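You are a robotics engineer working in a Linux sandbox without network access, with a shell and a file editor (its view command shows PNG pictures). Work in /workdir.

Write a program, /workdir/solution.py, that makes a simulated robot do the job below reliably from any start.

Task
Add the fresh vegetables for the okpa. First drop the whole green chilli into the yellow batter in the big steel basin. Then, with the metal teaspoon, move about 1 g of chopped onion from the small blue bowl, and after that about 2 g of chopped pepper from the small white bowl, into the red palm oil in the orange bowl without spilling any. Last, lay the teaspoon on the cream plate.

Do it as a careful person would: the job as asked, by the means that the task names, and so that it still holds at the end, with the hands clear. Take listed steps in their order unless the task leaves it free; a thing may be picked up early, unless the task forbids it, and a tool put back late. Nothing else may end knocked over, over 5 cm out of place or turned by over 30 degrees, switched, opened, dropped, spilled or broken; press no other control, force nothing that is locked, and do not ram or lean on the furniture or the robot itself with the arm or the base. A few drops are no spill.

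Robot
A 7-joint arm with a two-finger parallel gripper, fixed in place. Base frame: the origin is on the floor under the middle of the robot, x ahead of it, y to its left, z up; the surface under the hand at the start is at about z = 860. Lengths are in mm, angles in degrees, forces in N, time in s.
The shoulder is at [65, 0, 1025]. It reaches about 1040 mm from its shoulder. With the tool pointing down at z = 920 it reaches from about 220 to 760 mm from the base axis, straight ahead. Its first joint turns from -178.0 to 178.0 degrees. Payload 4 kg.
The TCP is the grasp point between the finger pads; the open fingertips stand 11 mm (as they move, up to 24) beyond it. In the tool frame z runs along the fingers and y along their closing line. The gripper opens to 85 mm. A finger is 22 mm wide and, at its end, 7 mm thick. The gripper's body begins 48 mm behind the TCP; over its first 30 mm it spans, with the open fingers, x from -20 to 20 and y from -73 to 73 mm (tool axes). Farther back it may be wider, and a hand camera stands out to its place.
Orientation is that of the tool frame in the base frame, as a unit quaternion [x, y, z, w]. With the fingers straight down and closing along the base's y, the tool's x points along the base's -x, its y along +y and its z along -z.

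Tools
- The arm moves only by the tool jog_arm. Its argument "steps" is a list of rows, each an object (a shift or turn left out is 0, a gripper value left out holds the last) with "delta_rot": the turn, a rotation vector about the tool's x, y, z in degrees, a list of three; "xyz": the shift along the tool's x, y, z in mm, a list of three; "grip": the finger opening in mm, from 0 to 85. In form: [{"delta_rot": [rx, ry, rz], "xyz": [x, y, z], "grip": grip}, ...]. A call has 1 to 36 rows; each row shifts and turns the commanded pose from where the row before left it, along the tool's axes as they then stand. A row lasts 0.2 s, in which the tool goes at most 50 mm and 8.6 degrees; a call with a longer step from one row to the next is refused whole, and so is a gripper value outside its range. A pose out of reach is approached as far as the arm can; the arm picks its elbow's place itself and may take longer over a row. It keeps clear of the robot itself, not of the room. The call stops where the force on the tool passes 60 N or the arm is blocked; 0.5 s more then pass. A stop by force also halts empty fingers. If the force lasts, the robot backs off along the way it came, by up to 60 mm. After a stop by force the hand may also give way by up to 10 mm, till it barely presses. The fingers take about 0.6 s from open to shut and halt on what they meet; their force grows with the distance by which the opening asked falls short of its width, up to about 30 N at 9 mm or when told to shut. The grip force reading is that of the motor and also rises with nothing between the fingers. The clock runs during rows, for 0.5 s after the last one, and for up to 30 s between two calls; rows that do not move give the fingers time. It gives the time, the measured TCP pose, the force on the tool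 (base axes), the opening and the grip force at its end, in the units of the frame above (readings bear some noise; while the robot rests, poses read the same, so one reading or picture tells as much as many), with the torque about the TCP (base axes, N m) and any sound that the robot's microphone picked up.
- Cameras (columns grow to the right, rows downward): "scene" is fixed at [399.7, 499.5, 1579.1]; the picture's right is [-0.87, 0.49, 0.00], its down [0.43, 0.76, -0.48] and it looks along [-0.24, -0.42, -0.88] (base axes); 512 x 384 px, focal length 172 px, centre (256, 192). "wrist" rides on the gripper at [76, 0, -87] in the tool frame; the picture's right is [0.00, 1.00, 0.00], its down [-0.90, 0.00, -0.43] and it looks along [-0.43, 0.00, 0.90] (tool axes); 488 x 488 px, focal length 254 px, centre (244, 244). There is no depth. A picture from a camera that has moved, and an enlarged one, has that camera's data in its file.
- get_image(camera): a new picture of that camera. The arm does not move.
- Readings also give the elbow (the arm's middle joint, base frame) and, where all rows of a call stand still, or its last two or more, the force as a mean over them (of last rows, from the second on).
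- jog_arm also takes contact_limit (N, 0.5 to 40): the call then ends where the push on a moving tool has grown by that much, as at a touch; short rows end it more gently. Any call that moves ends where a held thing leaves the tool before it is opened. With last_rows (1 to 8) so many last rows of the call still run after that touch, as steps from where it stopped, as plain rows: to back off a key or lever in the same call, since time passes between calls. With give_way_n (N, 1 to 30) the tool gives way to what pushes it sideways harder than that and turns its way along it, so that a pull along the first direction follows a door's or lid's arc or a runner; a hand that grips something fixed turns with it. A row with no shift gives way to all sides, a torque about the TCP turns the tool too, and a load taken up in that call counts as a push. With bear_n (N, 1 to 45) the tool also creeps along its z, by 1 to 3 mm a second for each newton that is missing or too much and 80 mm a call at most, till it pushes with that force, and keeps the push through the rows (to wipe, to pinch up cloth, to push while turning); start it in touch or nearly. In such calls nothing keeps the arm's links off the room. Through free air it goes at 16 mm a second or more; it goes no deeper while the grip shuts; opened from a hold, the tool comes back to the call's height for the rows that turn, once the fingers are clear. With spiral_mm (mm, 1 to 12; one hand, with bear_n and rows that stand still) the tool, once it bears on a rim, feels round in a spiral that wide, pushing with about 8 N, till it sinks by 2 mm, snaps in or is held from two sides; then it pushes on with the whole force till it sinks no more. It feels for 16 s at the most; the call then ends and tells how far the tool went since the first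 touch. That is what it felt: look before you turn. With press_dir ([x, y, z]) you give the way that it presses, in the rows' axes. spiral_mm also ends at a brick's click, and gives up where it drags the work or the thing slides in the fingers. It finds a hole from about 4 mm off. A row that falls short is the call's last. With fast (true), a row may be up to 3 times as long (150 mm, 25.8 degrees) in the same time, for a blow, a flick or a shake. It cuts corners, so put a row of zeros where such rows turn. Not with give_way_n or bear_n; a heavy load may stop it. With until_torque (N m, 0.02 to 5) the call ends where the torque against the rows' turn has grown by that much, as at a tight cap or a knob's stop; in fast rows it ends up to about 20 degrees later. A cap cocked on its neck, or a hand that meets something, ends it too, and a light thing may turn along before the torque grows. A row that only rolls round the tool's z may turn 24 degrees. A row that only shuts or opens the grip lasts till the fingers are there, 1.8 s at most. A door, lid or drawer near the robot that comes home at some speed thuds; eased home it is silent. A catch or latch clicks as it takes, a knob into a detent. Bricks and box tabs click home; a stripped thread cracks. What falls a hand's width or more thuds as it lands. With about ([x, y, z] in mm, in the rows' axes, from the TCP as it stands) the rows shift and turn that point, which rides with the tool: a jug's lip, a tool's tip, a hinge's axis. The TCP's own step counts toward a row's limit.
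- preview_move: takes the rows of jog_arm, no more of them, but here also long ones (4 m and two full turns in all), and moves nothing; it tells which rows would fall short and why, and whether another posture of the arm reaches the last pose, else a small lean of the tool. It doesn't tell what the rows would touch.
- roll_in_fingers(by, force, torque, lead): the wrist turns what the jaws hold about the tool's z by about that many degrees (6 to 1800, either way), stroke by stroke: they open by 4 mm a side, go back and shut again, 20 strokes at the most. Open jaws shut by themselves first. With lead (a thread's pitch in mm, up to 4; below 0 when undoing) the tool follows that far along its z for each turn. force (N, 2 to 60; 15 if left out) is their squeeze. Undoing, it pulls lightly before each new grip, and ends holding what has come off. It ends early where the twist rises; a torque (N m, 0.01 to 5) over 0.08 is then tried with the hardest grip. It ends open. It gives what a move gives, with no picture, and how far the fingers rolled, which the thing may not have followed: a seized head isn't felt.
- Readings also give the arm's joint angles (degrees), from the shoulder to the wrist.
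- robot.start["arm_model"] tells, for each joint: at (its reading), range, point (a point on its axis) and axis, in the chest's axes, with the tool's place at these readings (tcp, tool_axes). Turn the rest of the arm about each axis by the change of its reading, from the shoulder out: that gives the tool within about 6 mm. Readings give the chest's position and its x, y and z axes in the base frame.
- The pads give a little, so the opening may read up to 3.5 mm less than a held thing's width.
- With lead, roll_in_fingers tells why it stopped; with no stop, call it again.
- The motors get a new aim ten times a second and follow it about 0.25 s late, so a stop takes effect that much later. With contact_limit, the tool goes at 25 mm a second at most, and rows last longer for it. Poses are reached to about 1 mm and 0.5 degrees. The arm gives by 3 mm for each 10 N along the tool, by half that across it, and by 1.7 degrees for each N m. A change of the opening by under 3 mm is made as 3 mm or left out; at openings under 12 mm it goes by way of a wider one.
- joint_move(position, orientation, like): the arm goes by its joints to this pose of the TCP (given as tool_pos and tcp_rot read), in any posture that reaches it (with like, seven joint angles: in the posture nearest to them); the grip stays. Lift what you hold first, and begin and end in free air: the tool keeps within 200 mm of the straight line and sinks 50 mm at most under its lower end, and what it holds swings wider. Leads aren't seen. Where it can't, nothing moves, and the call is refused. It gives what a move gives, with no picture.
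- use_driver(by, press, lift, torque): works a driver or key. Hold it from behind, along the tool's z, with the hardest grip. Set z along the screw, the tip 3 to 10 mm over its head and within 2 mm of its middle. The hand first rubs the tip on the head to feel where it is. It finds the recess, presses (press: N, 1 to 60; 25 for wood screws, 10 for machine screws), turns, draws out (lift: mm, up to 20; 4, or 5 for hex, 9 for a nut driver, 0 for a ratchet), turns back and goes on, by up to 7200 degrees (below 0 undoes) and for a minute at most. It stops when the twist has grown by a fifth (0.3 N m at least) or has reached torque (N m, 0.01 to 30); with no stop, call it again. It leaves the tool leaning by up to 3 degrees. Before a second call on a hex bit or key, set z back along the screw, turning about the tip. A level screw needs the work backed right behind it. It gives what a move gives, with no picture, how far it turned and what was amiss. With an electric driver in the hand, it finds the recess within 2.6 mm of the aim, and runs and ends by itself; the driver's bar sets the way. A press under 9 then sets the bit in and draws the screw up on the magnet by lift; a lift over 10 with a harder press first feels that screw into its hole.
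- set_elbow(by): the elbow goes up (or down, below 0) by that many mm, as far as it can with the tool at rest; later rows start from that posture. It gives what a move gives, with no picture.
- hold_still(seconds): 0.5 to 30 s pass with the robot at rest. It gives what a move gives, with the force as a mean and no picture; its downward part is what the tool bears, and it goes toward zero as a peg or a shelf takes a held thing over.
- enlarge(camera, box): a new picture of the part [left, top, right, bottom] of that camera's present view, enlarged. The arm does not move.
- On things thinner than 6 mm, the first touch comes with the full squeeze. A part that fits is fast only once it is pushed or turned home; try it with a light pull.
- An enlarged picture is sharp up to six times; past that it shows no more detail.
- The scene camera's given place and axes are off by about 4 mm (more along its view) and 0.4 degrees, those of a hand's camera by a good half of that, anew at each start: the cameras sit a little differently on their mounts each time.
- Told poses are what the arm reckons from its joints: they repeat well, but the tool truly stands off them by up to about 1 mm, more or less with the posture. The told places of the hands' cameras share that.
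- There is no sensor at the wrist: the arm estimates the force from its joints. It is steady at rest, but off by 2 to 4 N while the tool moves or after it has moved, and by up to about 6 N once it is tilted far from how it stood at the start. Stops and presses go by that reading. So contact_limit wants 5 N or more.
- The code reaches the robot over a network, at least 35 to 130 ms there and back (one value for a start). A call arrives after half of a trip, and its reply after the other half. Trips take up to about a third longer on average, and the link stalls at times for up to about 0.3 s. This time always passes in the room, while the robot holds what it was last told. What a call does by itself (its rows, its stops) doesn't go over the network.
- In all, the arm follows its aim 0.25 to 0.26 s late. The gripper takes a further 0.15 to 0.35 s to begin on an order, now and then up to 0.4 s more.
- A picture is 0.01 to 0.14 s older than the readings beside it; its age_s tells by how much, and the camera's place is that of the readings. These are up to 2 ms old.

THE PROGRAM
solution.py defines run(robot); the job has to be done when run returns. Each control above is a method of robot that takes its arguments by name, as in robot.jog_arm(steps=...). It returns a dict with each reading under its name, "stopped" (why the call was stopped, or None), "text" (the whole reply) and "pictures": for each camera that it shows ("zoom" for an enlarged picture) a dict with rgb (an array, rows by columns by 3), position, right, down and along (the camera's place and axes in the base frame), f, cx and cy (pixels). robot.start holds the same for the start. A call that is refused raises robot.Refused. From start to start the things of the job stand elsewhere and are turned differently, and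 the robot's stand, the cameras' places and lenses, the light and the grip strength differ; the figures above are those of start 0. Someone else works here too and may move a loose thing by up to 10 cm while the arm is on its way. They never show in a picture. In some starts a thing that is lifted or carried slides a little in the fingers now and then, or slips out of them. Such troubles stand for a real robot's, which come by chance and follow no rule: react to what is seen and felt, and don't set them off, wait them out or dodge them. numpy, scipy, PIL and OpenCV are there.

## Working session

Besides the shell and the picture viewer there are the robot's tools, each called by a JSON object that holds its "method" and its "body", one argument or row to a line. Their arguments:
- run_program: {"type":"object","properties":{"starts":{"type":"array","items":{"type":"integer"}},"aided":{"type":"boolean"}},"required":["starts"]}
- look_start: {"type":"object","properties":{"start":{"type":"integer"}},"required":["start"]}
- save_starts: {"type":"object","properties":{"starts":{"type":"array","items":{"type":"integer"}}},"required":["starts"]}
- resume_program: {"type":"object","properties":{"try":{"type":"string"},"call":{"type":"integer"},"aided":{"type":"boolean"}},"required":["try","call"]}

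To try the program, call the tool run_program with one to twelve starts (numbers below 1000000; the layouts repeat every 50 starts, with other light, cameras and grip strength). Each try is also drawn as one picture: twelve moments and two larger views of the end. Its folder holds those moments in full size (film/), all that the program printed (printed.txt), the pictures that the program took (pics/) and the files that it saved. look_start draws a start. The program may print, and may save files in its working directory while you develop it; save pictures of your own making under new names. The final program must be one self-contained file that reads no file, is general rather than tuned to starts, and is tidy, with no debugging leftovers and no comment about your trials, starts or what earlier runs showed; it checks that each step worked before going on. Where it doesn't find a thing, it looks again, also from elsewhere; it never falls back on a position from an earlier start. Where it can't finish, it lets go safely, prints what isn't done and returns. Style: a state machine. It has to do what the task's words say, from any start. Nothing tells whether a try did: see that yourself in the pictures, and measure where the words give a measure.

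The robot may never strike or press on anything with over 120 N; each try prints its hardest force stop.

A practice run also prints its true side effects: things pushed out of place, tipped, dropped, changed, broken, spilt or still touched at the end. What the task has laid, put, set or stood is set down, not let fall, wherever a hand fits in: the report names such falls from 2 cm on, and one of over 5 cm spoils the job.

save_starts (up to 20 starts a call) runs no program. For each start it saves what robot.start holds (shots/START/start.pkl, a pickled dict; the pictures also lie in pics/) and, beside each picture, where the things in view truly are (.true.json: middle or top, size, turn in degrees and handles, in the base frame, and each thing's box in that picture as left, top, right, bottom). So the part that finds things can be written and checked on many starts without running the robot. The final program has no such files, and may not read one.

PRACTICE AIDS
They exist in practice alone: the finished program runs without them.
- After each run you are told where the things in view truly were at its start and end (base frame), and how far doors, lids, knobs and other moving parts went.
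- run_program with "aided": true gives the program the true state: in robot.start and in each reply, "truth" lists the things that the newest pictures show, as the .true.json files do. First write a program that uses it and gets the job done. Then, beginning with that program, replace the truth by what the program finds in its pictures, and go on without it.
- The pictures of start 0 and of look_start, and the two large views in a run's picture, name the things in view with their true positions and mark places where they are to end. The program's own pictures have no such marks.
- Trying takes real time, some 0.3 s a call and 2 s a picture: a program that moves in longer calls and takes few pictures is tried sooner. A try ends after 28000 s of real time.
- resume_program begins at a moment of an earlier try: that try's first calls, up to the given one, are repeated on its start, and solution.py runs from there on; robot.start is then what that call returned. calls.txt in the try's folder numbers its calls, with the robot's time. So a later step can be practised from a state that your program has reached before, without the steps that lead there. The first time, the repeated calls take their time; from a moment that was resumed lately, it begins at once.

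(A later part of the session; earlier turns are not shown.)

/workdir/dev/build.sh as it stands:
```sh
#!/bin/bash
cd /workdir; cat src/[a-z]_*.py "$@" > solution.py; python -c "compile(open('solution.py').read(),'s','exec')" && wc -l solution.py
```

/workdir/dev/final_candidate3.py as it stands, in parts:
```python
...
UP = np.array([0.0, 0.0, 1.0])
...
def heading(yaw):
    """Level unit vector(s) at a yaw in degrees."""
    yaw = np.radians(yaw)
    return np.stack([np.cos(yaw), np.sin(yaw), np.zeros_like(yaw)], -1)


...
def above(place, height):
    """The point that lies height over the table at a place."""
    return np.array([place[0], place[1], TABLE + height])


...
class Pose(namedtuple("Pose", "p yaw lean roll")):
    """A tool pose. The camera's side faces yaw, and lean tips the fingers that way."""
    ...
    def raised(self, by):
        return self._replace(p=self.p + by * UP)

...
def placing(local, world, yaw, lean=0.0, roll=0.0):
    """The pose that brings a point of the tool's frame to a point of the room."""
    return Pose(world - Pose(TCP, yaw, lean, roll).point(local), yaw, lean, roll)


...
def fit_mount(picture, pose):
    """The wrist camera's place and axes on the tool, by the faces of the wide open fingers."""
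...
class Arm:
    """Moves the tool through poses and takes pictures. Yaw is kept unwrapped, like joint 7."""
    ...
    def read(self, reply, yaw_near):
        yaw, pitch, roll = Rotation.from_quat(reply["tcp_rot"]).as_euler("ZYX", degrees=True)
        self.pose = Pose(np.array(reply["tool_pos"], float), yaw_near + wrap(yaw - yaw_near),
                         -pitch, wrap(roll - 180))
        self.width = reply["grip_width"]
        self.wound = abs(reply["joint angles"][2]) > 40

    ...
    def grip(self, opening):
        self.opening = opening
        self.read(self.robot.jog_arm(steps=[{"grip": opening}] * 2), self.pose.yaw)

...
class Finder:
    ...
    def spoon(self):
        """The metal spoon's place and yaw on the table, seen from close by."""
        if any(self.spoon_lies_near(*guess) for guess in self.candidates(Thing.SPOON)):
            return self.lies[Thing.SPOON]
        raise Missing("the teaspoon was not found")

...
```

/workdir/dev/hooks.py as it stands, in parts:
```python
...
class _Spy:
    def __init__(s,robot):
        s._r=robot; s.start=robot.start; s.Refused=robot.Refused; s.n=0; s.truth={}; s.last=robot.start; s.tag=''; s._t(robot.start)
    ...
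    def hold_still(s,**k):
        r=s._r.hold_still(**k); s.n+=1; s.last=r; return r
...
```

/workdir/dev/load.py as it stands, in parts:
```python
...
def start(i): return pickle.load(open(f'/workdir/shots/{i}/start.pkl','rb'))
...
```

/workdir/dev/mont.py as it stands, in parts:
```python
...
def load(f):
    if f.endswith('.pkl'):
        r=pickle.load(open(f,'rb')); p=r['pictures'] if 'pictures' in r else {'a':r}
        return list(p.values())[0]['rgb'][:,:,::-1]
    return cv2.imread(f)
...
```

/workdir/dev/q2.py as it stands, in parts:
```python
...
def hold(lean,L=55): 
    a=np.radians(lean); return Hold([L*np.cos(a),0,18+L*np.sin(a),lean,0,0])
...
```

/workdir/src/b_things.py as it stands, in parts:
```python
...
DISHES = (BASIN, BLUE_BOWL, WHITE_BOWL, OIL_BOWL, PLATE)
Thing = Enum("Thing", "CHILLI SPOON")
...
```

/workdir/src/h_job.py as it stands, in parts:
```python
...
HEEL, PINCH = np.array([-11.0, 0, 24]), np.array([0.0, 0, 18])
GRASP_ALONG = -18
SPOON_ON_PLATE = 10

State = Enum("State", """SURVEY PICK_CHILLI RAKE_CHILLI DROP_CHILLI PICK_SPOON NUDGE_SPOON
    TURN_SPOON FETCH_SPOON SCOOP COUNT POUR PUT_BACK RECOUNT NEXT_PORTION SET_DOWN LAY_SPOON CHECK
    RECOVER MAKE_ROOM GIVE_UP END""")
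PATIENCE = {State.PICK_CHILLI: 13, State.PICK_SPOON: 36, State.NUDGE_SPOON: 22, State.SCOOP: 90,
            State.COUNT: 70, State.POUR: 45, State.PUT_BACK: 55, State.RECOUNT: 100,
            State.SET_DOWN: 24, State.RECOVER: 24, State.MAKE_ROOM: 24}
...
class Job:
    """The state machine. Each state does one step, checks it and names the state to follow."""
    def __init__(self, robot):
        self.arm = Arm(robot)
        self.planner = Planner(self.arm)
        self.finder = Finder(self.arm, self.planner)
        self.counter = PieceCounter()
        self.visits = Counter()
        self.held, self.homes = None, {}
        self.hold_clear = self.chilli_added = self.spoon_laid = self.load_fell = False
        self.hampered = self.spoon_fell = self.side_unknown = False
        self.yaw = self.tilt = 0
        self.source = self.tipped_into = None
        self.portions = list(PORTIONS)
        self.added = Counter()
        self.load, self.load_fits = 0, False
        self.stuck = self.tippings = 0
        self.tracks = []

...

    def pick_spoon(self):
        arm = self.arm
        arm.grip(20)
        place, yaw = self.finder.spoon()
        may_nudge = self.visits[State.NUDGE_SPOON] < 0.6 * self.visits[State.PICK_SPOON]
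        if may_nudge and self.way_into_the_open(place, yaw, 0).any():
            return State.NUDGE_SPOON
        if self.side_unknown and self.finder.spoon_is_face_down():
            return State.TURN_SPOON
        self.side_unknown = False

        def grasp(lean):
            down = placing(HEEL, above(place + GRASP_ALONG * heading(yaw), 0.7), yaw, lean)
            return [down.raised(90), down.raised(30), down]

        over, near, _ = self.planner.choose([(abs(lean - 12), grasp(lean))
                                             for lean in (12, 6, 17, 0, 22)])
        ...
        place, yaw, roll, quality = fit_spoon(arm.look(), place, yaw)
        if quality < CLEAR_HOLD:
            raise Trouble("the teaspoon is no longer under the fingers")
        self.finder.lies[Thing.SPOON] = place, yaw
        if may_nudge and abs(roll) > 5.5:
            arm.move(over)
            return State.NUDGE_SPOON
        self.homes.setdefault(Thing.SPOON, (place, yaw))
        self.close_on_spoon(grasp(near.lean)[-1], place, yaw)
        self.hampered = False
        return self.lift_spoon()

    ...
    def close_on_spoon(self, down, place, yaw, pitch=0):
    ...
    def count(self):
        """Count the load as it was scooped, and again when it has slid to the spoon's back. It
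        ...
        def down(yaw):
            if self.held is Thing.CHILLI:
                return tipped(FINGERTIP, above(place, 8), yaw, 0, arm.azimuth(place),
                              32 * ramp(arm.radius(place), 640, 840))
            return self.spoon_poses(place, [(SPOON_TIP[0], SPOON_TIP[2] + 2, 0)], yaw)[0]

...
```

View /workdir/dev/m.png

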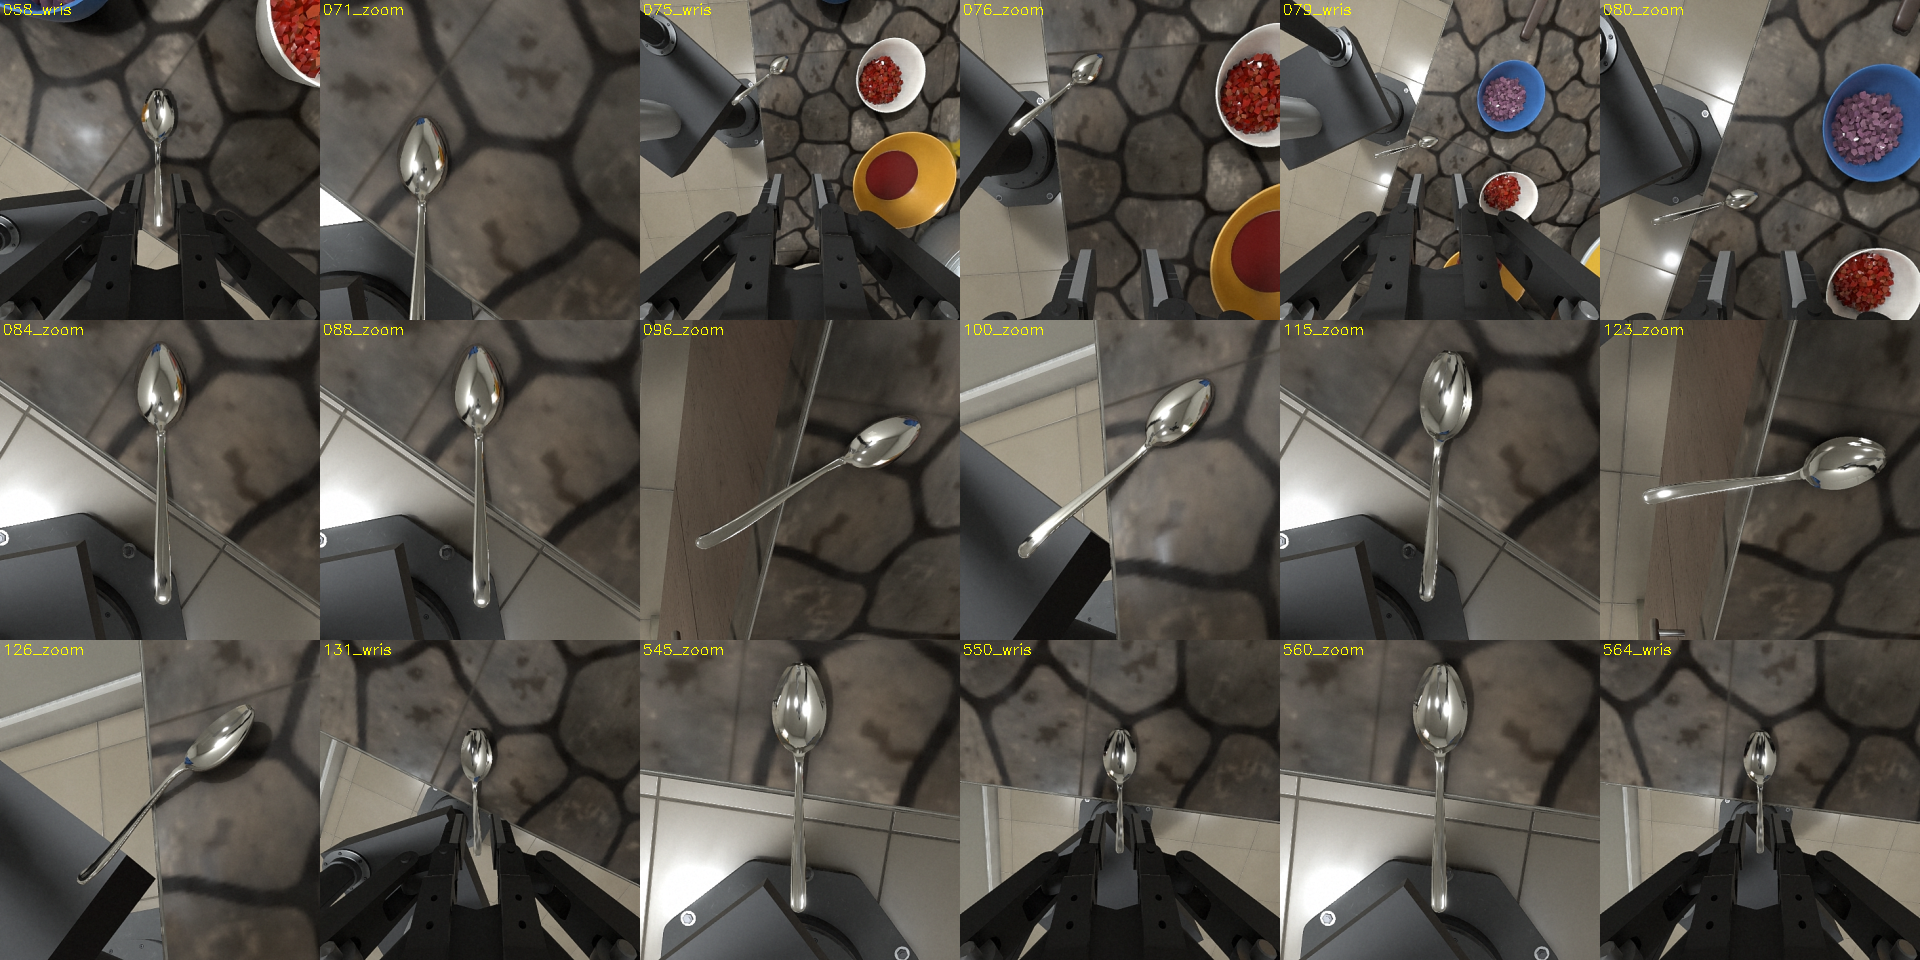

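View /workdir/runs/130_start861272/film.png

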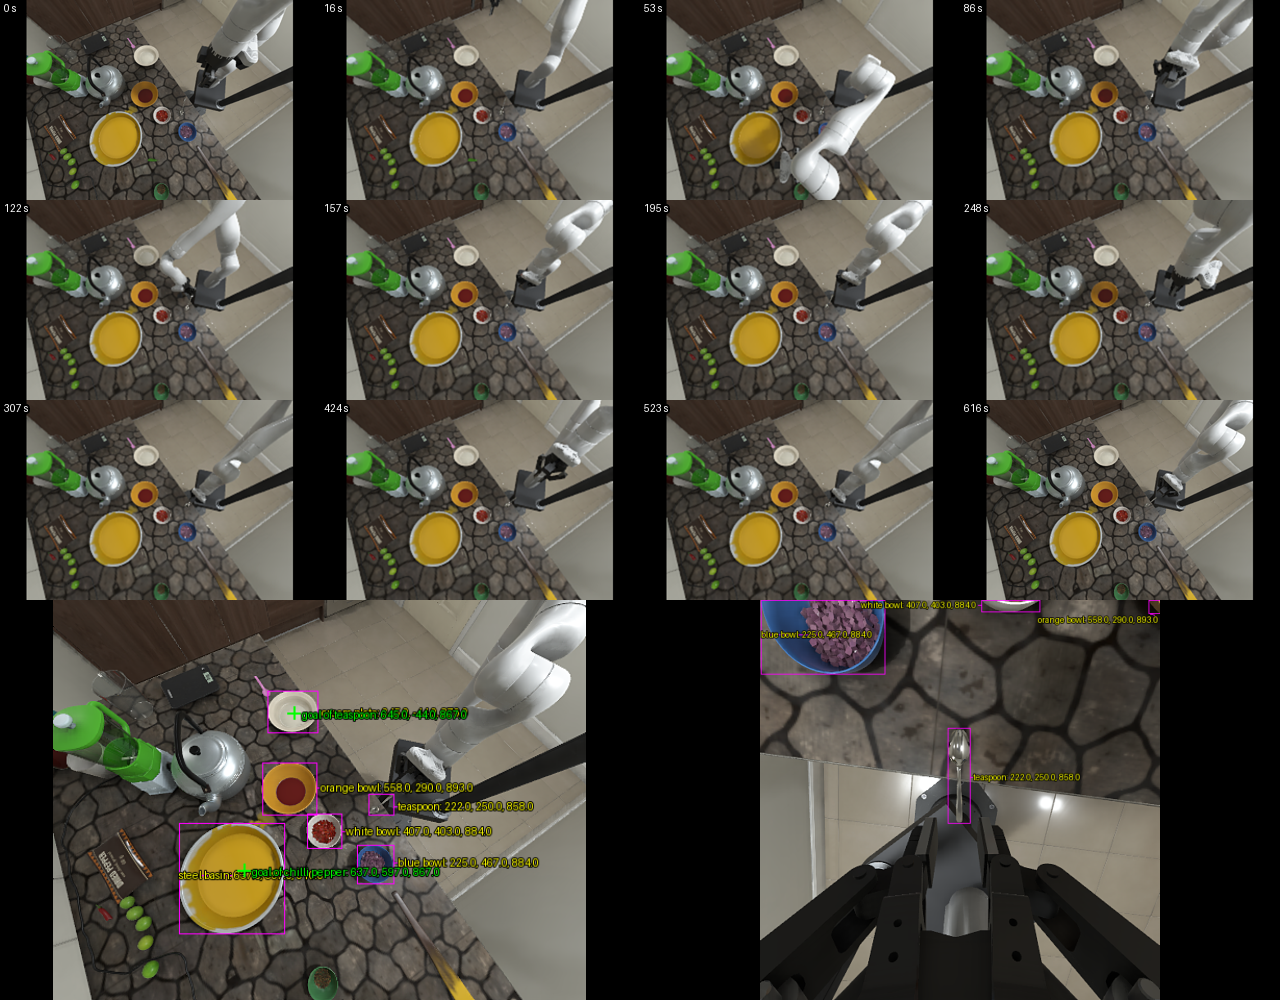

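```bash
cd /workdir; python - <<'E'
p='src/h_job.py'; s=open(p).read()
def rep(a,b):
    global s
    assert s.count(a)==1,a; s=s.replace(a,b)
rep('''GRASP_ALONG = -18
''','''GRASP_ALONG = -18
# Where the heel goes, along the spoon and over the table: as a rule, and by a drooping handle.
FLAT_GRASP, LOW_GRASP = (GRASP_ALONG, 0.7), (-42, -20)
DROOP, DROOP_PITCH = 8, -10
''')
rep('''        self.hampered = self.spoon_fell = self.side_unknown = False
''','''        self.hampered = self.spoon_fell = self.side_unknown = self.handle_missed = False
''')
rep('''    def pick_spoon(self):
        arm = self.arm
        arm.grip(20)
        place, yaw = self.finder.spoon()
        may_nudge = self.visits[State.NUDGE_SPOON] < 0.6 * self.visits[State.PICK_SPOON]
''','''    def pick_spoon(self):
        """Take the spoon by its handle. One that was missed may droop over the table's edge,
        so the next grasp feels for it lower down."""
        arm, low = self.arm, self.handle_missed
        along, height = LOW_GRASP if low else FLAT_GRASP
        arm.grip(20)
        place, yaw = self.finder.spoon()
        may_nudge = self.visits[State.NUDGE_SPOON] < 0.6 * self.visits[State.PICK_SPOON] and not low
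''')
rep('''            down = placing(HEEL, above(place + GRASP_ALONG * heading(yaw), 0.7), yaw, lean)
            return [down.raised(90), down.raised(30), down]

        over, near, _ =''','''            down = placing(HEEL, above(place + along * heading(yaw), 0), yaw, lean)
            return [down.raised(91), down.raised(31), down.raised(height)]

        self.handle_missed = False
        over, near, _ =''')
rep('''        self.close_on_spoon(grasp(near.lean)[-1], place, yaw)
        self.hampered = False
''','''        self.handle_missed = not low
        self.close_on_spoon(grasp(near.lean)[-1], place - low * DROOP * UP, yaw, low * DROOP_PITCH)
        self.handle_missed, self.hampered = False, low
''')
s=s.replace("down.raised(91), down.raised(31), down.raised(height)","down.raised(90.7), down.raised(30.7), down.raised(height)")
s=s.replace('''            down = placing(HEEL, above(place + along * heading(yaw), 0), yaw, lean)
            return [down.raised(90.7), down.raised(30.7), down.raised(height)]
''','''            down = placing(HEEL, above(place + along * heading(yaw), 0.7), yaw, lean)
            return [down.raised(90), down.raised(30), down.raised(-depth)]
''').replace("along, height = LOW_GRASP if low else FLAT_GRASP","along, depth = LOW_GRASP if low else FLAT_GRASP")
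s=s.replace('''# Where the heel goes, along the spoon and over the table: as a rule, and by a drooping handle.
FLAT_GRASP, LOW_GRASP = (GRASP_ALONG, 0.7), (-42, -20)
''','''# Where the heel goes, along the spoon and below the table: as a rule, and by a drooping handle.
FLAT_GRASP, LOW_GRASP = (GRASP_ALONG, 0), (-42, 20)
''')
open(p,'w').write(s)
E
cat > dev/res19.py <<'E'

def _stop(s):
    print('holding',s.planner.hold.values.round(),dict((k.name,v) for k,v in s.visits.items())); return State.END
Job.scoop=_stop
PATIENCE[State.PICK_SPOON]=9
E
dev/build.sh dev/res19.py; awk 'length>100' src/*.py; diff dev/final_candidate3.py solution.py
```

```text
1848 solution.py
1012a1013,1015
> # Where the heel goes, along the spoon and below the table: as a rule, and by a drooping handle.
> FLAT_GRASP, LOW_GRASP = (GRASP_ALONG, 0), (-42, 20)
> DROOP, DROOP_PITCH = 8, -10
1037c1040
<         self.hampered = self.spoon_fell = self.side_unknown = False
---
>         self.hampered = self.spoon_fell = self.side_unknown = self.handle_missed = False
1200c1203,1206
<         arm = self.arm
---
>         """Take the spoon by its handle. One that was missed may droop over the table's edge,
>         so the next grasp feels for it lower down."""
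>         arm, low = self.arm, self.handle_missed
>         along, depth = LOW_GRASP if low else FLAT_GRASP
1203c1209
<         may_nudge = self.visits[State.NUDGE_SPOON] < 0.6 * self.visits[State.PICK_SPOON]
---
>         may_nudge = self.visits[State.NUDGE_SPOON] < 0.6 * self.visits[State.PICK_SPOON] and not low
1211,1212c1217,1218
<             down = placing(HEEL, above(place + GRASP_ALONG * heading(yaw), 0.7), yaw, lean)
<             return [down.raised(90), down.raised(30), down]
---
>             down = placing(HEEL, above(place + along * heading(yaw), 0.7), yaw, lean)
>             return [down.raised(90), down.raised(30), down.raised(-depth)]
1213a1220
>         self.handle_missed = False
1226,1227c1233,1235
<         self.close_on_spoon(grasp(near.lean)[-1], place, yaw)
<         self.hampered = False
---
>         self.handle_missed = not low
>         self.close_on_spoon(grasp(near.lean)[-1], place - low * DROOP * UP, yaw, low * DROOP_PITCH)
>         self.handle_missed, self.hampered = False, low
1835a1844,1848
> 
> def _stop(s):
>     print('holding',s.planner.hold.values.round(),dict((k.name,v) for k,v in s.visits.items())); return State.END
> Job.scoop=_stop
> PATIENCE[State.PICK_SPOON]=9
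```

{"method": "run_program", "body": {
  "starts": [861272],
  "aided": true
}}

```text
start 861272: the program ran to its end; ended at 93 s after 68 calls; force stops 0; side effects: teaspoon is still touched; picture: runs/131_start861272/film.png
truly, at the start (base frame, mm): chilli pepper middle [394.0, 684.0, 866.0], turned -168.0 degrees; steel basin middle [637.0, 597.0, 910.0], turned -45.0 degrees; teaspoon middle [274.0, 299.0, 867.0], turned 83.0 degrees; blue bowl middle [225.0, 467.0, 884.0], turned 83.0 degrees; orange bowl middle [558.0, 290.0, 893.0], turned -45.0 degrees; white bowl middle [407.0, 403.0, 884.0], turned -131.0 degrees; cream plate middle [645.0, -44.0, 879.0], turned 37.0 degrees
truly, at the end (base frame, mm): steel basin middle [637.0, 597.0, 910.0], turned -45.0 degrees; teaspoon middle [274.0, 299.0, 988.0], turned 83.0 degrees; blue bowl middle [225.0, 467.0, 884.0], turned 83.0 degrees; orange bowl middle [558.0, 290.0, 893.0], turned -45.0 degrees; white bowl middle [407.0, 403.0, 884.0], turned -131.0 degrees; cream plate middle [645.0, -44.0, 879.0], turned 37.0 degrees
PICK_CHILLI: stopped in row 4: the held thing left the tool; the commanded pose is now the measured one
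holding [54. -0. 30. 12. -0. -1.] {'SURVEY': 1, 'PICK_CHILLI': 2, 'RECOVER': 1, 'DROP_CHILLI': 1, 'PICK_SPOON': 1, 'SCOOP': 1}
onion: about 0.00 g of 1 g in the oil
pepper: about 0.00 g of 2 g in the oil
Not done: the onion is not all in the oil; the pepper is not all in the oil; the teaspoon was not seen on the plate
```

```bash
cd /workdir; python - <<'E'
import glob,json,pickle
exec(open('/workdir/dev/load.py').read())
R='/workdir/runs/130_start861272/'
fs=sorted(glob.glob(R+'pics/*.png'),key=lambda f:int(f.split('/')[-1].split('_')[0]))[2:]
calls=[l.split() for l in open(R+'calls.txt')]; pc=[c for c in calls if c[3] in('get_image','enlarge')]
print([(f.split('/')[-1][:3],c[0]) for f,c in zip(fs,pc)][24:34])
print(json.load(open(R+'pics/000_wrist.json'))); print(json.load(open(R+'pics/143_zoom.json')))
s=start(22); print(s['tool_pos'],s['tcp_rot'],s['pictures']['wrist']['position'])
E
grep -n "def fit_mount" -A22 src/c_vision.py; ls runs/127_start22/*.pkl | head -2
```

```text
[('100', '85'), ('115', '98'), ('123', '105'), ('126', '108'), ('131', '112'), ('143', '123'), ('147', '127'), ('159', '138'), ('164', '142'), ('176', '153')]
{'position': [207.6, 251.3, 1304.9], 'right': [-0.0013, 1.0, 0.0008], 'down': [0.9018, 0.0009, 0.4323], 'along': [0.4323, 0.0013, -0.9018], 'f': 253.6, 'cx': 244.0, 'cy': 244.0, 'age_s': 0.074}
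{'position': [234.4, 248.1, 1271.3], 'right': [0.952, -0.3059, -0.0001], 'down': [-0.2977, -0.9266, 0.2297], 'along': [-0.0704, -0.2186, -0.9732], 'f': 1104.8, 'cx': 248.4, 'cy': 509.8, 'age_s': 0.066}
[54.6, 372.3, 1173.0] [-0.001, 1.0, 0.001, 0.0] [ -19.3  372.5 1259.8]
92:def fit_mount(picture, pose):
93-    """The wrist camera's place and axes on the tool, by the faces of the wide open fingers."""
94-    view = View(picture)
95-    corners = np.array([(11, 44.4, -26), (11, 44.4, 8.3), (11, 49.3, 8.3), (11, 49.3, -26)])
96-    sides = np.roll(corners, -1, 0) - corners
97-    points = np.vstack([corners + part * sides for part in np.linspace(0.15, 0.85, 8)])
98-    ways = np.tile(np.sign(sides), (8, 1))
99-    points, ways = (np.vstack([part, part * (1, -1, 1)]) for part in (points, ways))
100-
101-    def score(q, blur):
102-        seen = view.eye + (points - q[:, None]) @ pose.axes.T
103-        return view.edges(seen, ways @ pose.axes.T, blur).mean(1)
104-
105-    span = np.arange(-6, 6.1, 0.6)
106-    tries = CAMERA + lattice(span, span, 1.5 * span)
107-    place, quality = climb(lambda q: score(q, 0.7), tries[np.argmax(score(tries, 1))], (0.5,) * 3)
108-    return Mount(place if quality > 0.5 else CAMERA, view.axes @ pose.axes)
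109-
110-
111-def dish_likeness(view, dish, places):
112-    """How much the colours at each place look like the dish, and how much of it is in view."""
113-    (rim, top), (fill, level) = dish.wall[-1], dish.fill
114-    radii, heights = np.array(dish.wall).T
runs/127_start22/mount.pkl
runs/127_start22/v001.pkl
```

```bash
cd /workdir; cat > dev/res20.py <<'E'

def run(robot):
    import json
    global SPY
    SPY=_Spy(robot); np.set_printoptions(suppress=True,linewidth=150)
    R='/workdir/runs/130_start861272/pics/000_wrist'
    pic=json.load(open(R+'.json')); pic['rgb']=cv2.imread(R+'.png')[...,::-1]
    j=Job.__new__(Job); a=Arm.__new__(Arm); a.robot=SPY; a.opening=20; a.shoulder=np.array([60.,0,1025]); a.lens=pic
    a.mount=fit_mount(pic,Pose(np.array([283.6,251.3,1217.9]),180,0,0)); a.read(SPY.hold_still(seconds=0.5),72)
    globals()['Arm']=lambda r:a; Job.__init__(j,SPY)
    for d,c in zip(DISHES,[(637,597),(225,467),(407,403),(558,290),(645,-44)]): j.planner.dishes[d]=above(c,0)
    j.chilli_added=True; j.finder.lies[Thing.SPOON]=above((234,248),0),72; j.homes[Thing.SPOON]=above((274,299),0),83
    Job.survey=lambda s:State.PICK_SPOON
    def _stop(s):
        print('holding',s.planner.hold.values.round(),dict((k.name,v) for k,v in s.visits.items())); return State.END
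    Job.scoop=_stop; PATIENCE[State.PICK_SPOON]=7
    j.run()
E
dev/build.sh dev/hooks.py dev/trace.py dev/res20.py
```

```text
1930 solution.py
```

{"method": "resume_program", "body": {
  "try": "130_start861272",
  "call": 123,
  "aided": true
}}

```text
start 861272: the program ran to its end; ended at 253 s after 93 calls; force stops 0; side effects: teaspoon is still touched; picture: runs/132_start861272/film.png
truly, at the start (base frame, mm): chilli pepper middle [394.0, 684.0, 866.0], turned -168.0 degrees; steel basin middle [637.0, 597.0, 910.0], turned -45.0 degrees; teaspoon middle [274.0, 299.0, 867.0], turned 83.0 degrees; blue bowl middle [225.0, 467.0, 884.0], turned 83.0 degrees; orange bowl middle [558.0, 290.0, 893.0], turned -45.0 degrees; white bowl middle [407.0, 403.0, 884.0], turned -131.0 degrees; cream plate middle [645.0, -44.0, 879.0], turned 37.0 degrees
truly, at the end (base frame, mm): steel basin middle [637.0, 597.0, 910.0], turned -45.0 degrees; teaspoon middle [273.0, 298.0, 988.0], turned 81.0 degrees; blue bowl middle [225.0, 467.0, 884.0], turned 83.0 degrees; orange bowl middle [558.0, 290.0, 893.0], turned -45.0 degrees; white bowl middle [407.0, 403.0, 884.0], turned -131.0 degrees; cream plate middle [645.0, -44.0, 879.0], turned 37.0 degrees
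truly, parts that move: top counter drawer slides from 0 (shut) to 475 (open) mm: 0 at the start, 0 to 0 on the way, 0 at the end; second counter drawer slides from 0 (shut) to 475 (open) mm: 0 at the start, 0 to 0 on the way, 0 at the end; left counter cupboard door turns from 0 (shut) to 108 (open) degrees: 0 at the start, 0 to 0 on the way, 0 at the end
PICK_SPOON: the fingers missed the teaspoon's handle
holding [56. -0. 29. 12.  0. -1.] {'SURVEY': 1, 'PICK_SPOON': 6, 'NUDGE_SPOON': 3, 'RECOVER': 1, 'SET_DOWN': 1, 'SCOOP': 1}
onion: about 0.00 g of 1 g in the oil
pepper: about 0.00 g of 2 g in the oil
Not done: the onion is not all in the oil; the pepper is not all in the oil; the teaspoon was not seen on the plate
```

```bash
cd /workdir; cut -c1-170 runs/132_start861272/log.txt | head -120
```

```text
  #2 picture
PICK_SPOON load 0 []
  #3 t162.7 rows 2 [ 216  194 1170] 72 12 0 F [-1  1  1] w 20.0 j [ 69 -18  15  18]  
  #5 t163.5 rows 1 [ 217  195 1170] 71 12 0 F [-2  0  2] w 20.0 j [ 68 -18  15  18]  
  #6 picture
    fit_spoon r-8 q0.57 err [ 1.1 -0.9  0. ] tilt 16
    fit_spoon r12 q0.58 err [2.  0.2 0. ] tilt 16
  #8 t166.0 rows 5 [229 233 976] 72 11 0 F [-2  1  1] w 20.0 j [67 -6 16 24]  
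  #9 t166.9 rows 2 [230 235 917] 72 12 0 F [-2  0  1] w 20.0 j [65  1 17 32]  
  #10 picture
    fit_spoon r-11 q0.60 err [ 1.8 -0.6  0. ] tilt 16
  #11 t168.1 rows 2 [229 234 976] 72 12 0 F [-1  1  2] w 20.0 j [65 -6 15 24]  
NUDGE_SPOON load 0 []
  #13 t169.7 rows 2 [229 234 976] 72 12 0 F [-1  1  2] w 0.0 j [65 -6 15 24]  
  #14 t170.6 rows 2 [ 214  184 1015] 72 6 0 F [0 0 1] w 0.0 j [ 68 -13  17  21]  
  #15 t171.8 rows 3 [217 194 899] 72 5 0 F [0 1 1] w 0.0 j [66  2 20 29]  
  #16 t172.9 rows 3 [218 196 886] 72 5 0 F [-1  1  1] w 0.0 j [66  4 19 32]  
  #17 t174.7 rows 6 [ 213  183 1015] 72 6 0 F [0 1 1] w 0.0 j [ 69 -13  18  20]  
PICK_SPOON load 0 []
  #18 t176.2 rows 2 [ 213  183 1015] 72 6 0 F [-1  1  1] w 20.0 j [ 69 -13  18  20]  
  #20 t177.7 rows 4 [ 217  194 1171] 72 11 0 F [-1  1  1] w 20.0 j [ 70 -18  16  18]  
  #21 picture
    fit_spoon r-10 q0.54 err [ 0.4 -0.5  0. ] tilt 16
    fit_spoon r11 q0.56 err [1.2 0.9 0. ] tilt 16
  #23 t180.3 rows 5 [228 235 976] 72 11 0 F [-1  1  0] w 20.0 j [68 -6 17 23]  
  #24 t181.2 rows 2 [229 235 916] 72 12 0 F [-1  0  1] w 20.0 j [66  1 18 31]  
  #25 picture
    fit_spoon r-12 q0.61 err [ 2.  -0.8  0. ] tilt 16
  #26 t182.4 rows 2 [228 234 977] 72 12 0 F [-2  1  2] w 20.0 j [71 -7 20 23]  
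NUDGE_SPOON load 0 []
  #28 t183.9 rows 2 [228 234 977] 72 12 0 F [-2  1  2] w 0.0 j [71 -6 20 24]  
  #29 t184.9 rows 2 [ 214  183 1015] 72 6 0 F [-1  0  0] w 0.0 j [ 69 -13  18  21]  
  #30 t186.1 rows 3 [217 193 899] 71 5 0 F [-1 -1  0] w 0.0 j [67  2 20 28]  
  #31 t187.2 rows 3 [217 197 885] 71 6 0 F [-1  1  1] w 0.0 j [67  4 20 31]  
  #32 t189.0 rows 6 [ 214  183 1015] 72 6 0 F [-1  0  0] w 0.0 j [ 70 -13  18  20]  
PICK_SPOON load 0 []
  #33 t190.5 rows 2 [ 214  183 1015] 72 6 0 F [-1  0  0] w 20.0 j [ 70 -13  18  20]  
  #35 t191.9 rows 4 [ 217  193 1170] 72 12 0 F [-2  1  0] w 20.0 j [ 70 -18  16  18]  
  #36 picture
    fit_spoon r-9 q0.55 err [ 0.5 -0.8  0. ] tilt 16
    fit_spoon r11 q0.57 err [1.2 0.7 0. ] tilt 16
  #38 t194.4 rows 5 [228 235 976] 72 11 0 F [-1  1  1] w 20.0 j [70 -6 19 23]  
  #39 t195.4 rows 2 [229 235 917] 72 12 0 F [-1  0  1] w 20.0 j [69  1 20 32]  
  #40 picture
    fit_spoon r-10 q0.61 err [ 1.5 -0.8  0. ] tilt 16
  #41 t197.4 rows 1 [230 234 886] 72 12 0 F [0 0 2] w 20.0 j [66  6 20 40]  
  #42 t198.9 rows 2 [230 234 886] 72 12 0 F [-1  0  2] w 0.0 j [66  6 20 40]  
RECOVER load 0 []
  #44 t201.8 rows 2 [230 234 886] 72 12 0 F [-1  0  1] w 25.9 j [66  6 20 40]  
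  #45 t203.1 rows 4 [230 235 916] 72 12 0 F [-1  1  0] w 25.9 j [68  1 20 32]  
  #46 t205.2 rows 7 [ 229  235 1041] 72 12 0 F [-1  1  1] w 25.9 j [ 72 -11  18  19]  
PICK_SPOON load 0 []
  #47 t206.8 rows 2 [ 229  235 1041] 72 12 0 F [-1  1  1] w 20.0 j [ 72 -11  18  19]  
  #49 t208.2 rows 4 [ 217  193 1170] 72 12 0 F [-1  1  0] w 20.0 j [ 71 -18  16  17]  
  #50 picture
    fit_spoon r-8 q0.58 err [ 0.4 -1.   0. ] tilt 15
    fit_spoon r11 q0.59 err [1.3 0.1 0. ] tilt 15
  #52 t210.7 rows 5 [219 212 976] 71 11 0 F [-1  0  1] w 20.0 j [ 71 -10  20  21]  
  #53 t211.6 rows 2 [219 212 917] 70 12 0 F [-2  1  1] w 20.0 j [70 -3 22 29]  
  #54 picture
    fit_spoon r-10 q0.61 err [ 1.7 -1.2  0. ] tilt 15
  #55 t214.4 rows 2 [220 212 866] 70 12 0 F [-1  0  1] w 20.0 j [66  7 21 47]  
  #56 t215.7 rows 2 [220 212 866] 70 12 0 F [-1  0  1] w 8.5 j [66  7 21 46]  
  #57 t217.7 rows 7 [220 212 987] 70 12 0 F [-1  1  2] w 8.5 j [ 69 -11  18  21]  
  #58 picture
    fit_hold #58 [ 83  -1  23   9  -1 -10] q0.49 depth 15 | err [2 0 5] pitch -4/16
    fit_hold #58 [ 83  -1  23   9  -1 -10] q0.49 depth 15 | err [2 0 5] pitch -4/16
SET_DOWN load 0 []
  #60 t220.6 rows 3 [269 261 990] 82 8 0 F [-1  1  0] w 8.5 j [68  2 23 42]  
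  #61 t221.9 rows 4 [269 260 907] 83 8 0 F [-1  1  0] w 8.5 j [65 10 21 50]  
  #62 picture
    fit_hold #62 [ 82   1  13   3  -1 -12] q0.61 depth 14 | err [ 0  1 -1] pitch -6/14
  #63 t223.8 rows 5 [268 264 885] 82 3 0 F [-1  1  1] w 8.5 j [70 16 24 47]  
  #64 t225.2 rows 2 [268 264 885] 82 3 0 F [-1  1  1] w 22.9 j [70 16 24 47]  
  #65 t226.5 rows 4 [268 264 915] 82 3 0 F [-1  2  0] w 22.9 j [71 13 25 43]  
  #66 t227.7 rows 3 [ 268  264 1006] 82 3 0 F [-1  0  0] w 22.9 j [72  4 24 37]  
PICK_SPOON load 0 []
  #67 t228.6 rows 2 [ 268  264 1005] 82 2 0 F [-1  0  0] w 19.6 j [72  5 24 36]  
  #69 t230.4 rows 5 [ 267  243 1171] 83 12 0 F [-1  1  1] w 19.6 j [74 -8 27 37]  
  #70 picture
    fit_spoon r-11 q0.70 err [ 2.2  0.  -7. ] tilt 13
    fit_spoon r12 q0.65 err [ 2.3  1.5 -7. ] tilt 13
  #72 t232.9 rows 5 [271 286 976] 81 11 0 F [0 1 2] w 19.6 j [71  4 25 42]  
  #73 t233.8 rows 2 [272 287 916] 81 11 0 F [-1  1  1] w 19.6 j [71 11 26 51]  
  #74 picture
    fit_spoon r-12 q0.65 err [ 2.6 -0.8 -7. ] tilt 13
  #75 t235.0 rows 2 [271 286 977] 81 12 0 F [-1  1  1] w 19.6 j [72  4 27 43]  
NUDGE_SPOON load 0 []
  #77 t236.5 rows 2 [271 286 977] 81 12 0 F [-1  1  1] w 0.0 j [72  4 27 43]  
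  #78 t237.5 rows 2 [ 264  232 1015] 81 6 0 F [-1  0  1] w 0.0 j [72 -2 26 37]  
  #79 t238.6 rows 3 [266 245 899] 81 5 0 F [-1  1  1] w 0.0 j [71 12 28 49]  
  #80 t239.8 rows 3 [265 246 887] 81 5 0 F [-1  0  7] w 0.0 j [70 13 27 50]  
  #81 t241.5 rows 6 [ 263  232 1013] 81 6 0 F [0 0 0] w 0.0 j [72 -2 26 37]  
PICK_SPOON load 0 []
  #82 t242.8 rows 2 [ 263  232 1013] 81 6 0 F [-1  0  0] w 20.0 j [72 -2 26 37]  
  #84 t244.2 rows 4 [ 266  244 1169] 81 12 0 F [0 1 0] w 20.0 j [75 -8 27 33]  
  #85 picture
    fit_spoon r-0 q0.69 err [ 0.6  0.1 -7. ] tilt 3
    fit_spoon r1 q0.62 err [ 1.   1.7 -7. ] tilt 3
  #87 t246.8 rows 5 [272 286 976] 80 12 0 F [0 0 1] w 20.0 j [72  4 26 42]  
  #88 t247.9 rows 2 [272 287 917] 80 12 0 F [0 2 1] w 20.0 j [72 11 28 51]  
  #89 picture
    fit_spoon r-0 q0.71 err [ 1.3 -0.9 -7. ] tilt 3
  #90 t249.8 rows 1 [272 286 886] 81 11 0 F [-1  0  2] w 20.0 j [69 15 25 57]  
  #91 t251.2 rows 2 [272 285 886] 81 11 0 F [-1  0  2] w 7.2 j [69 15 25 57]  
  #92 t253.1 rows 7 [ 272  284 1006] 81 11 0 F [-1  2  1] w 7.2 j [73  2 27 39]  
  #93 picture
    fit_hold #93 [56  0 29 12  0 -1] q0.68 depth 18 | err [0 1 0] pitch 1/3
```

```bash
cd /workdir && cat dev/build.sh && dev/build.sh && cp solution.py dev/final_candidate4.py && diff dev/final_candidate3.py solution.py; wc -l solution.py; python3 -m pyflakes solution.py 2>&1 | head; python3 -c "
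import ast;ast.parse(open('solution.py').read());print('ok')"; ls; ls tries 2>/dev/null | sed 's/.*start//' | sort -n | uniq | tr '\n' ' '
```

```text
#!/bin/bash
cd /workdir; cat src/[a-z]_*.py "$@" > solution.py; python -c "compile(open('solution.py').read(),'s','exec')" && wc -l solution.py
1843 solution.py
1012a1013,1015
> # Where the heel goes, along the spoon and below the table: as a rule, and by a drooping handle.
> FLAT_GRASP, LOW_GRASP = (GRASP_ALONG, 0), (-42, 20)
> DROOP, DROOP_PITCH = 8, -10
1037c1040
<         self.hampered = self.spoon_fell = self.side_unknown = False
---
>         self.hampered = self.spoon_fell = self.side_unknown = self.handle_missed = False
1200c1203,1206
<         arm = self.arm
---
>         """Take the spoon by its handle. One that was missed may droop over the table's edge,
>         so the next grasp feels for it lower down."""
>         arm, low = self.arm, self.handle_missed
>         along, depth = LOW_GRASP if low else FLAT_GRASP
1203c1209
<         may_nudge = self.visits[State.NUDGE_SPOON] < 0.6 * self.visits[State.PICK_SPOON]
---
>         may_nudge = self.visits[State.NUDGE_SPOON] < 0.6 * self.visits[State.PICK_SPOON] and not low
1211,1212c1217,1218
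<             down = placing(HEEL, above(place + GRASP_ALONG * heading(yaw), 0.7), yaw, lean)
<             return [down.raised(90), down.raised(30), down]
---
>             down = placing(HEEL, above(place + along * heading(yaw), 0.7), yaw, lean)
>             return [down.raised(90), down.raised(30), down.raised(-depth)]
1213a1220
>         self.handle_missed = False
1226,1227c1233,1235
<         self.close_on_spoon(grasp(near.lean)[-1], place, yaw)
<         self.hampered = False
---
>         self.handle_missed = not low
>         self.close_on_spoon(grasp(near.lean)[-1], place - low * DROOP * UP, yaw, low * DROOP_PITCH)
>         self.handle_missed, self.hampered = False, low
1843 solution.py
python3.13: No module named pyflakes
ok
data
dev
pics
runs
shots
solution.py
src
start0
```

```bash
cd /workdir && python3 -c "
import random,os,re
used={int(m.group(1)) for d in os.listdir('runs') for m in [re.search(r'start(\d+)',d)] if m}
r=random.SystemRandom();out=[]
while len(out)<10:
    s=r.randrange(1000,1000000)
    if s not in used and s%50 not in [o%50 for o in out]: out.append(s)
print(out,[o%50 for o in out])"; uptime
```

```text
[303236, 336267, 772910, 139676, 523006, 26074, 963104, 417603, 357230, 217049] [36, 17, 10, 26, 6, 24, 4, 3, 30, 49]
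 16:47:06 up 22:27,  0 users,  load average: 0.08, 0.08, 0.18
```

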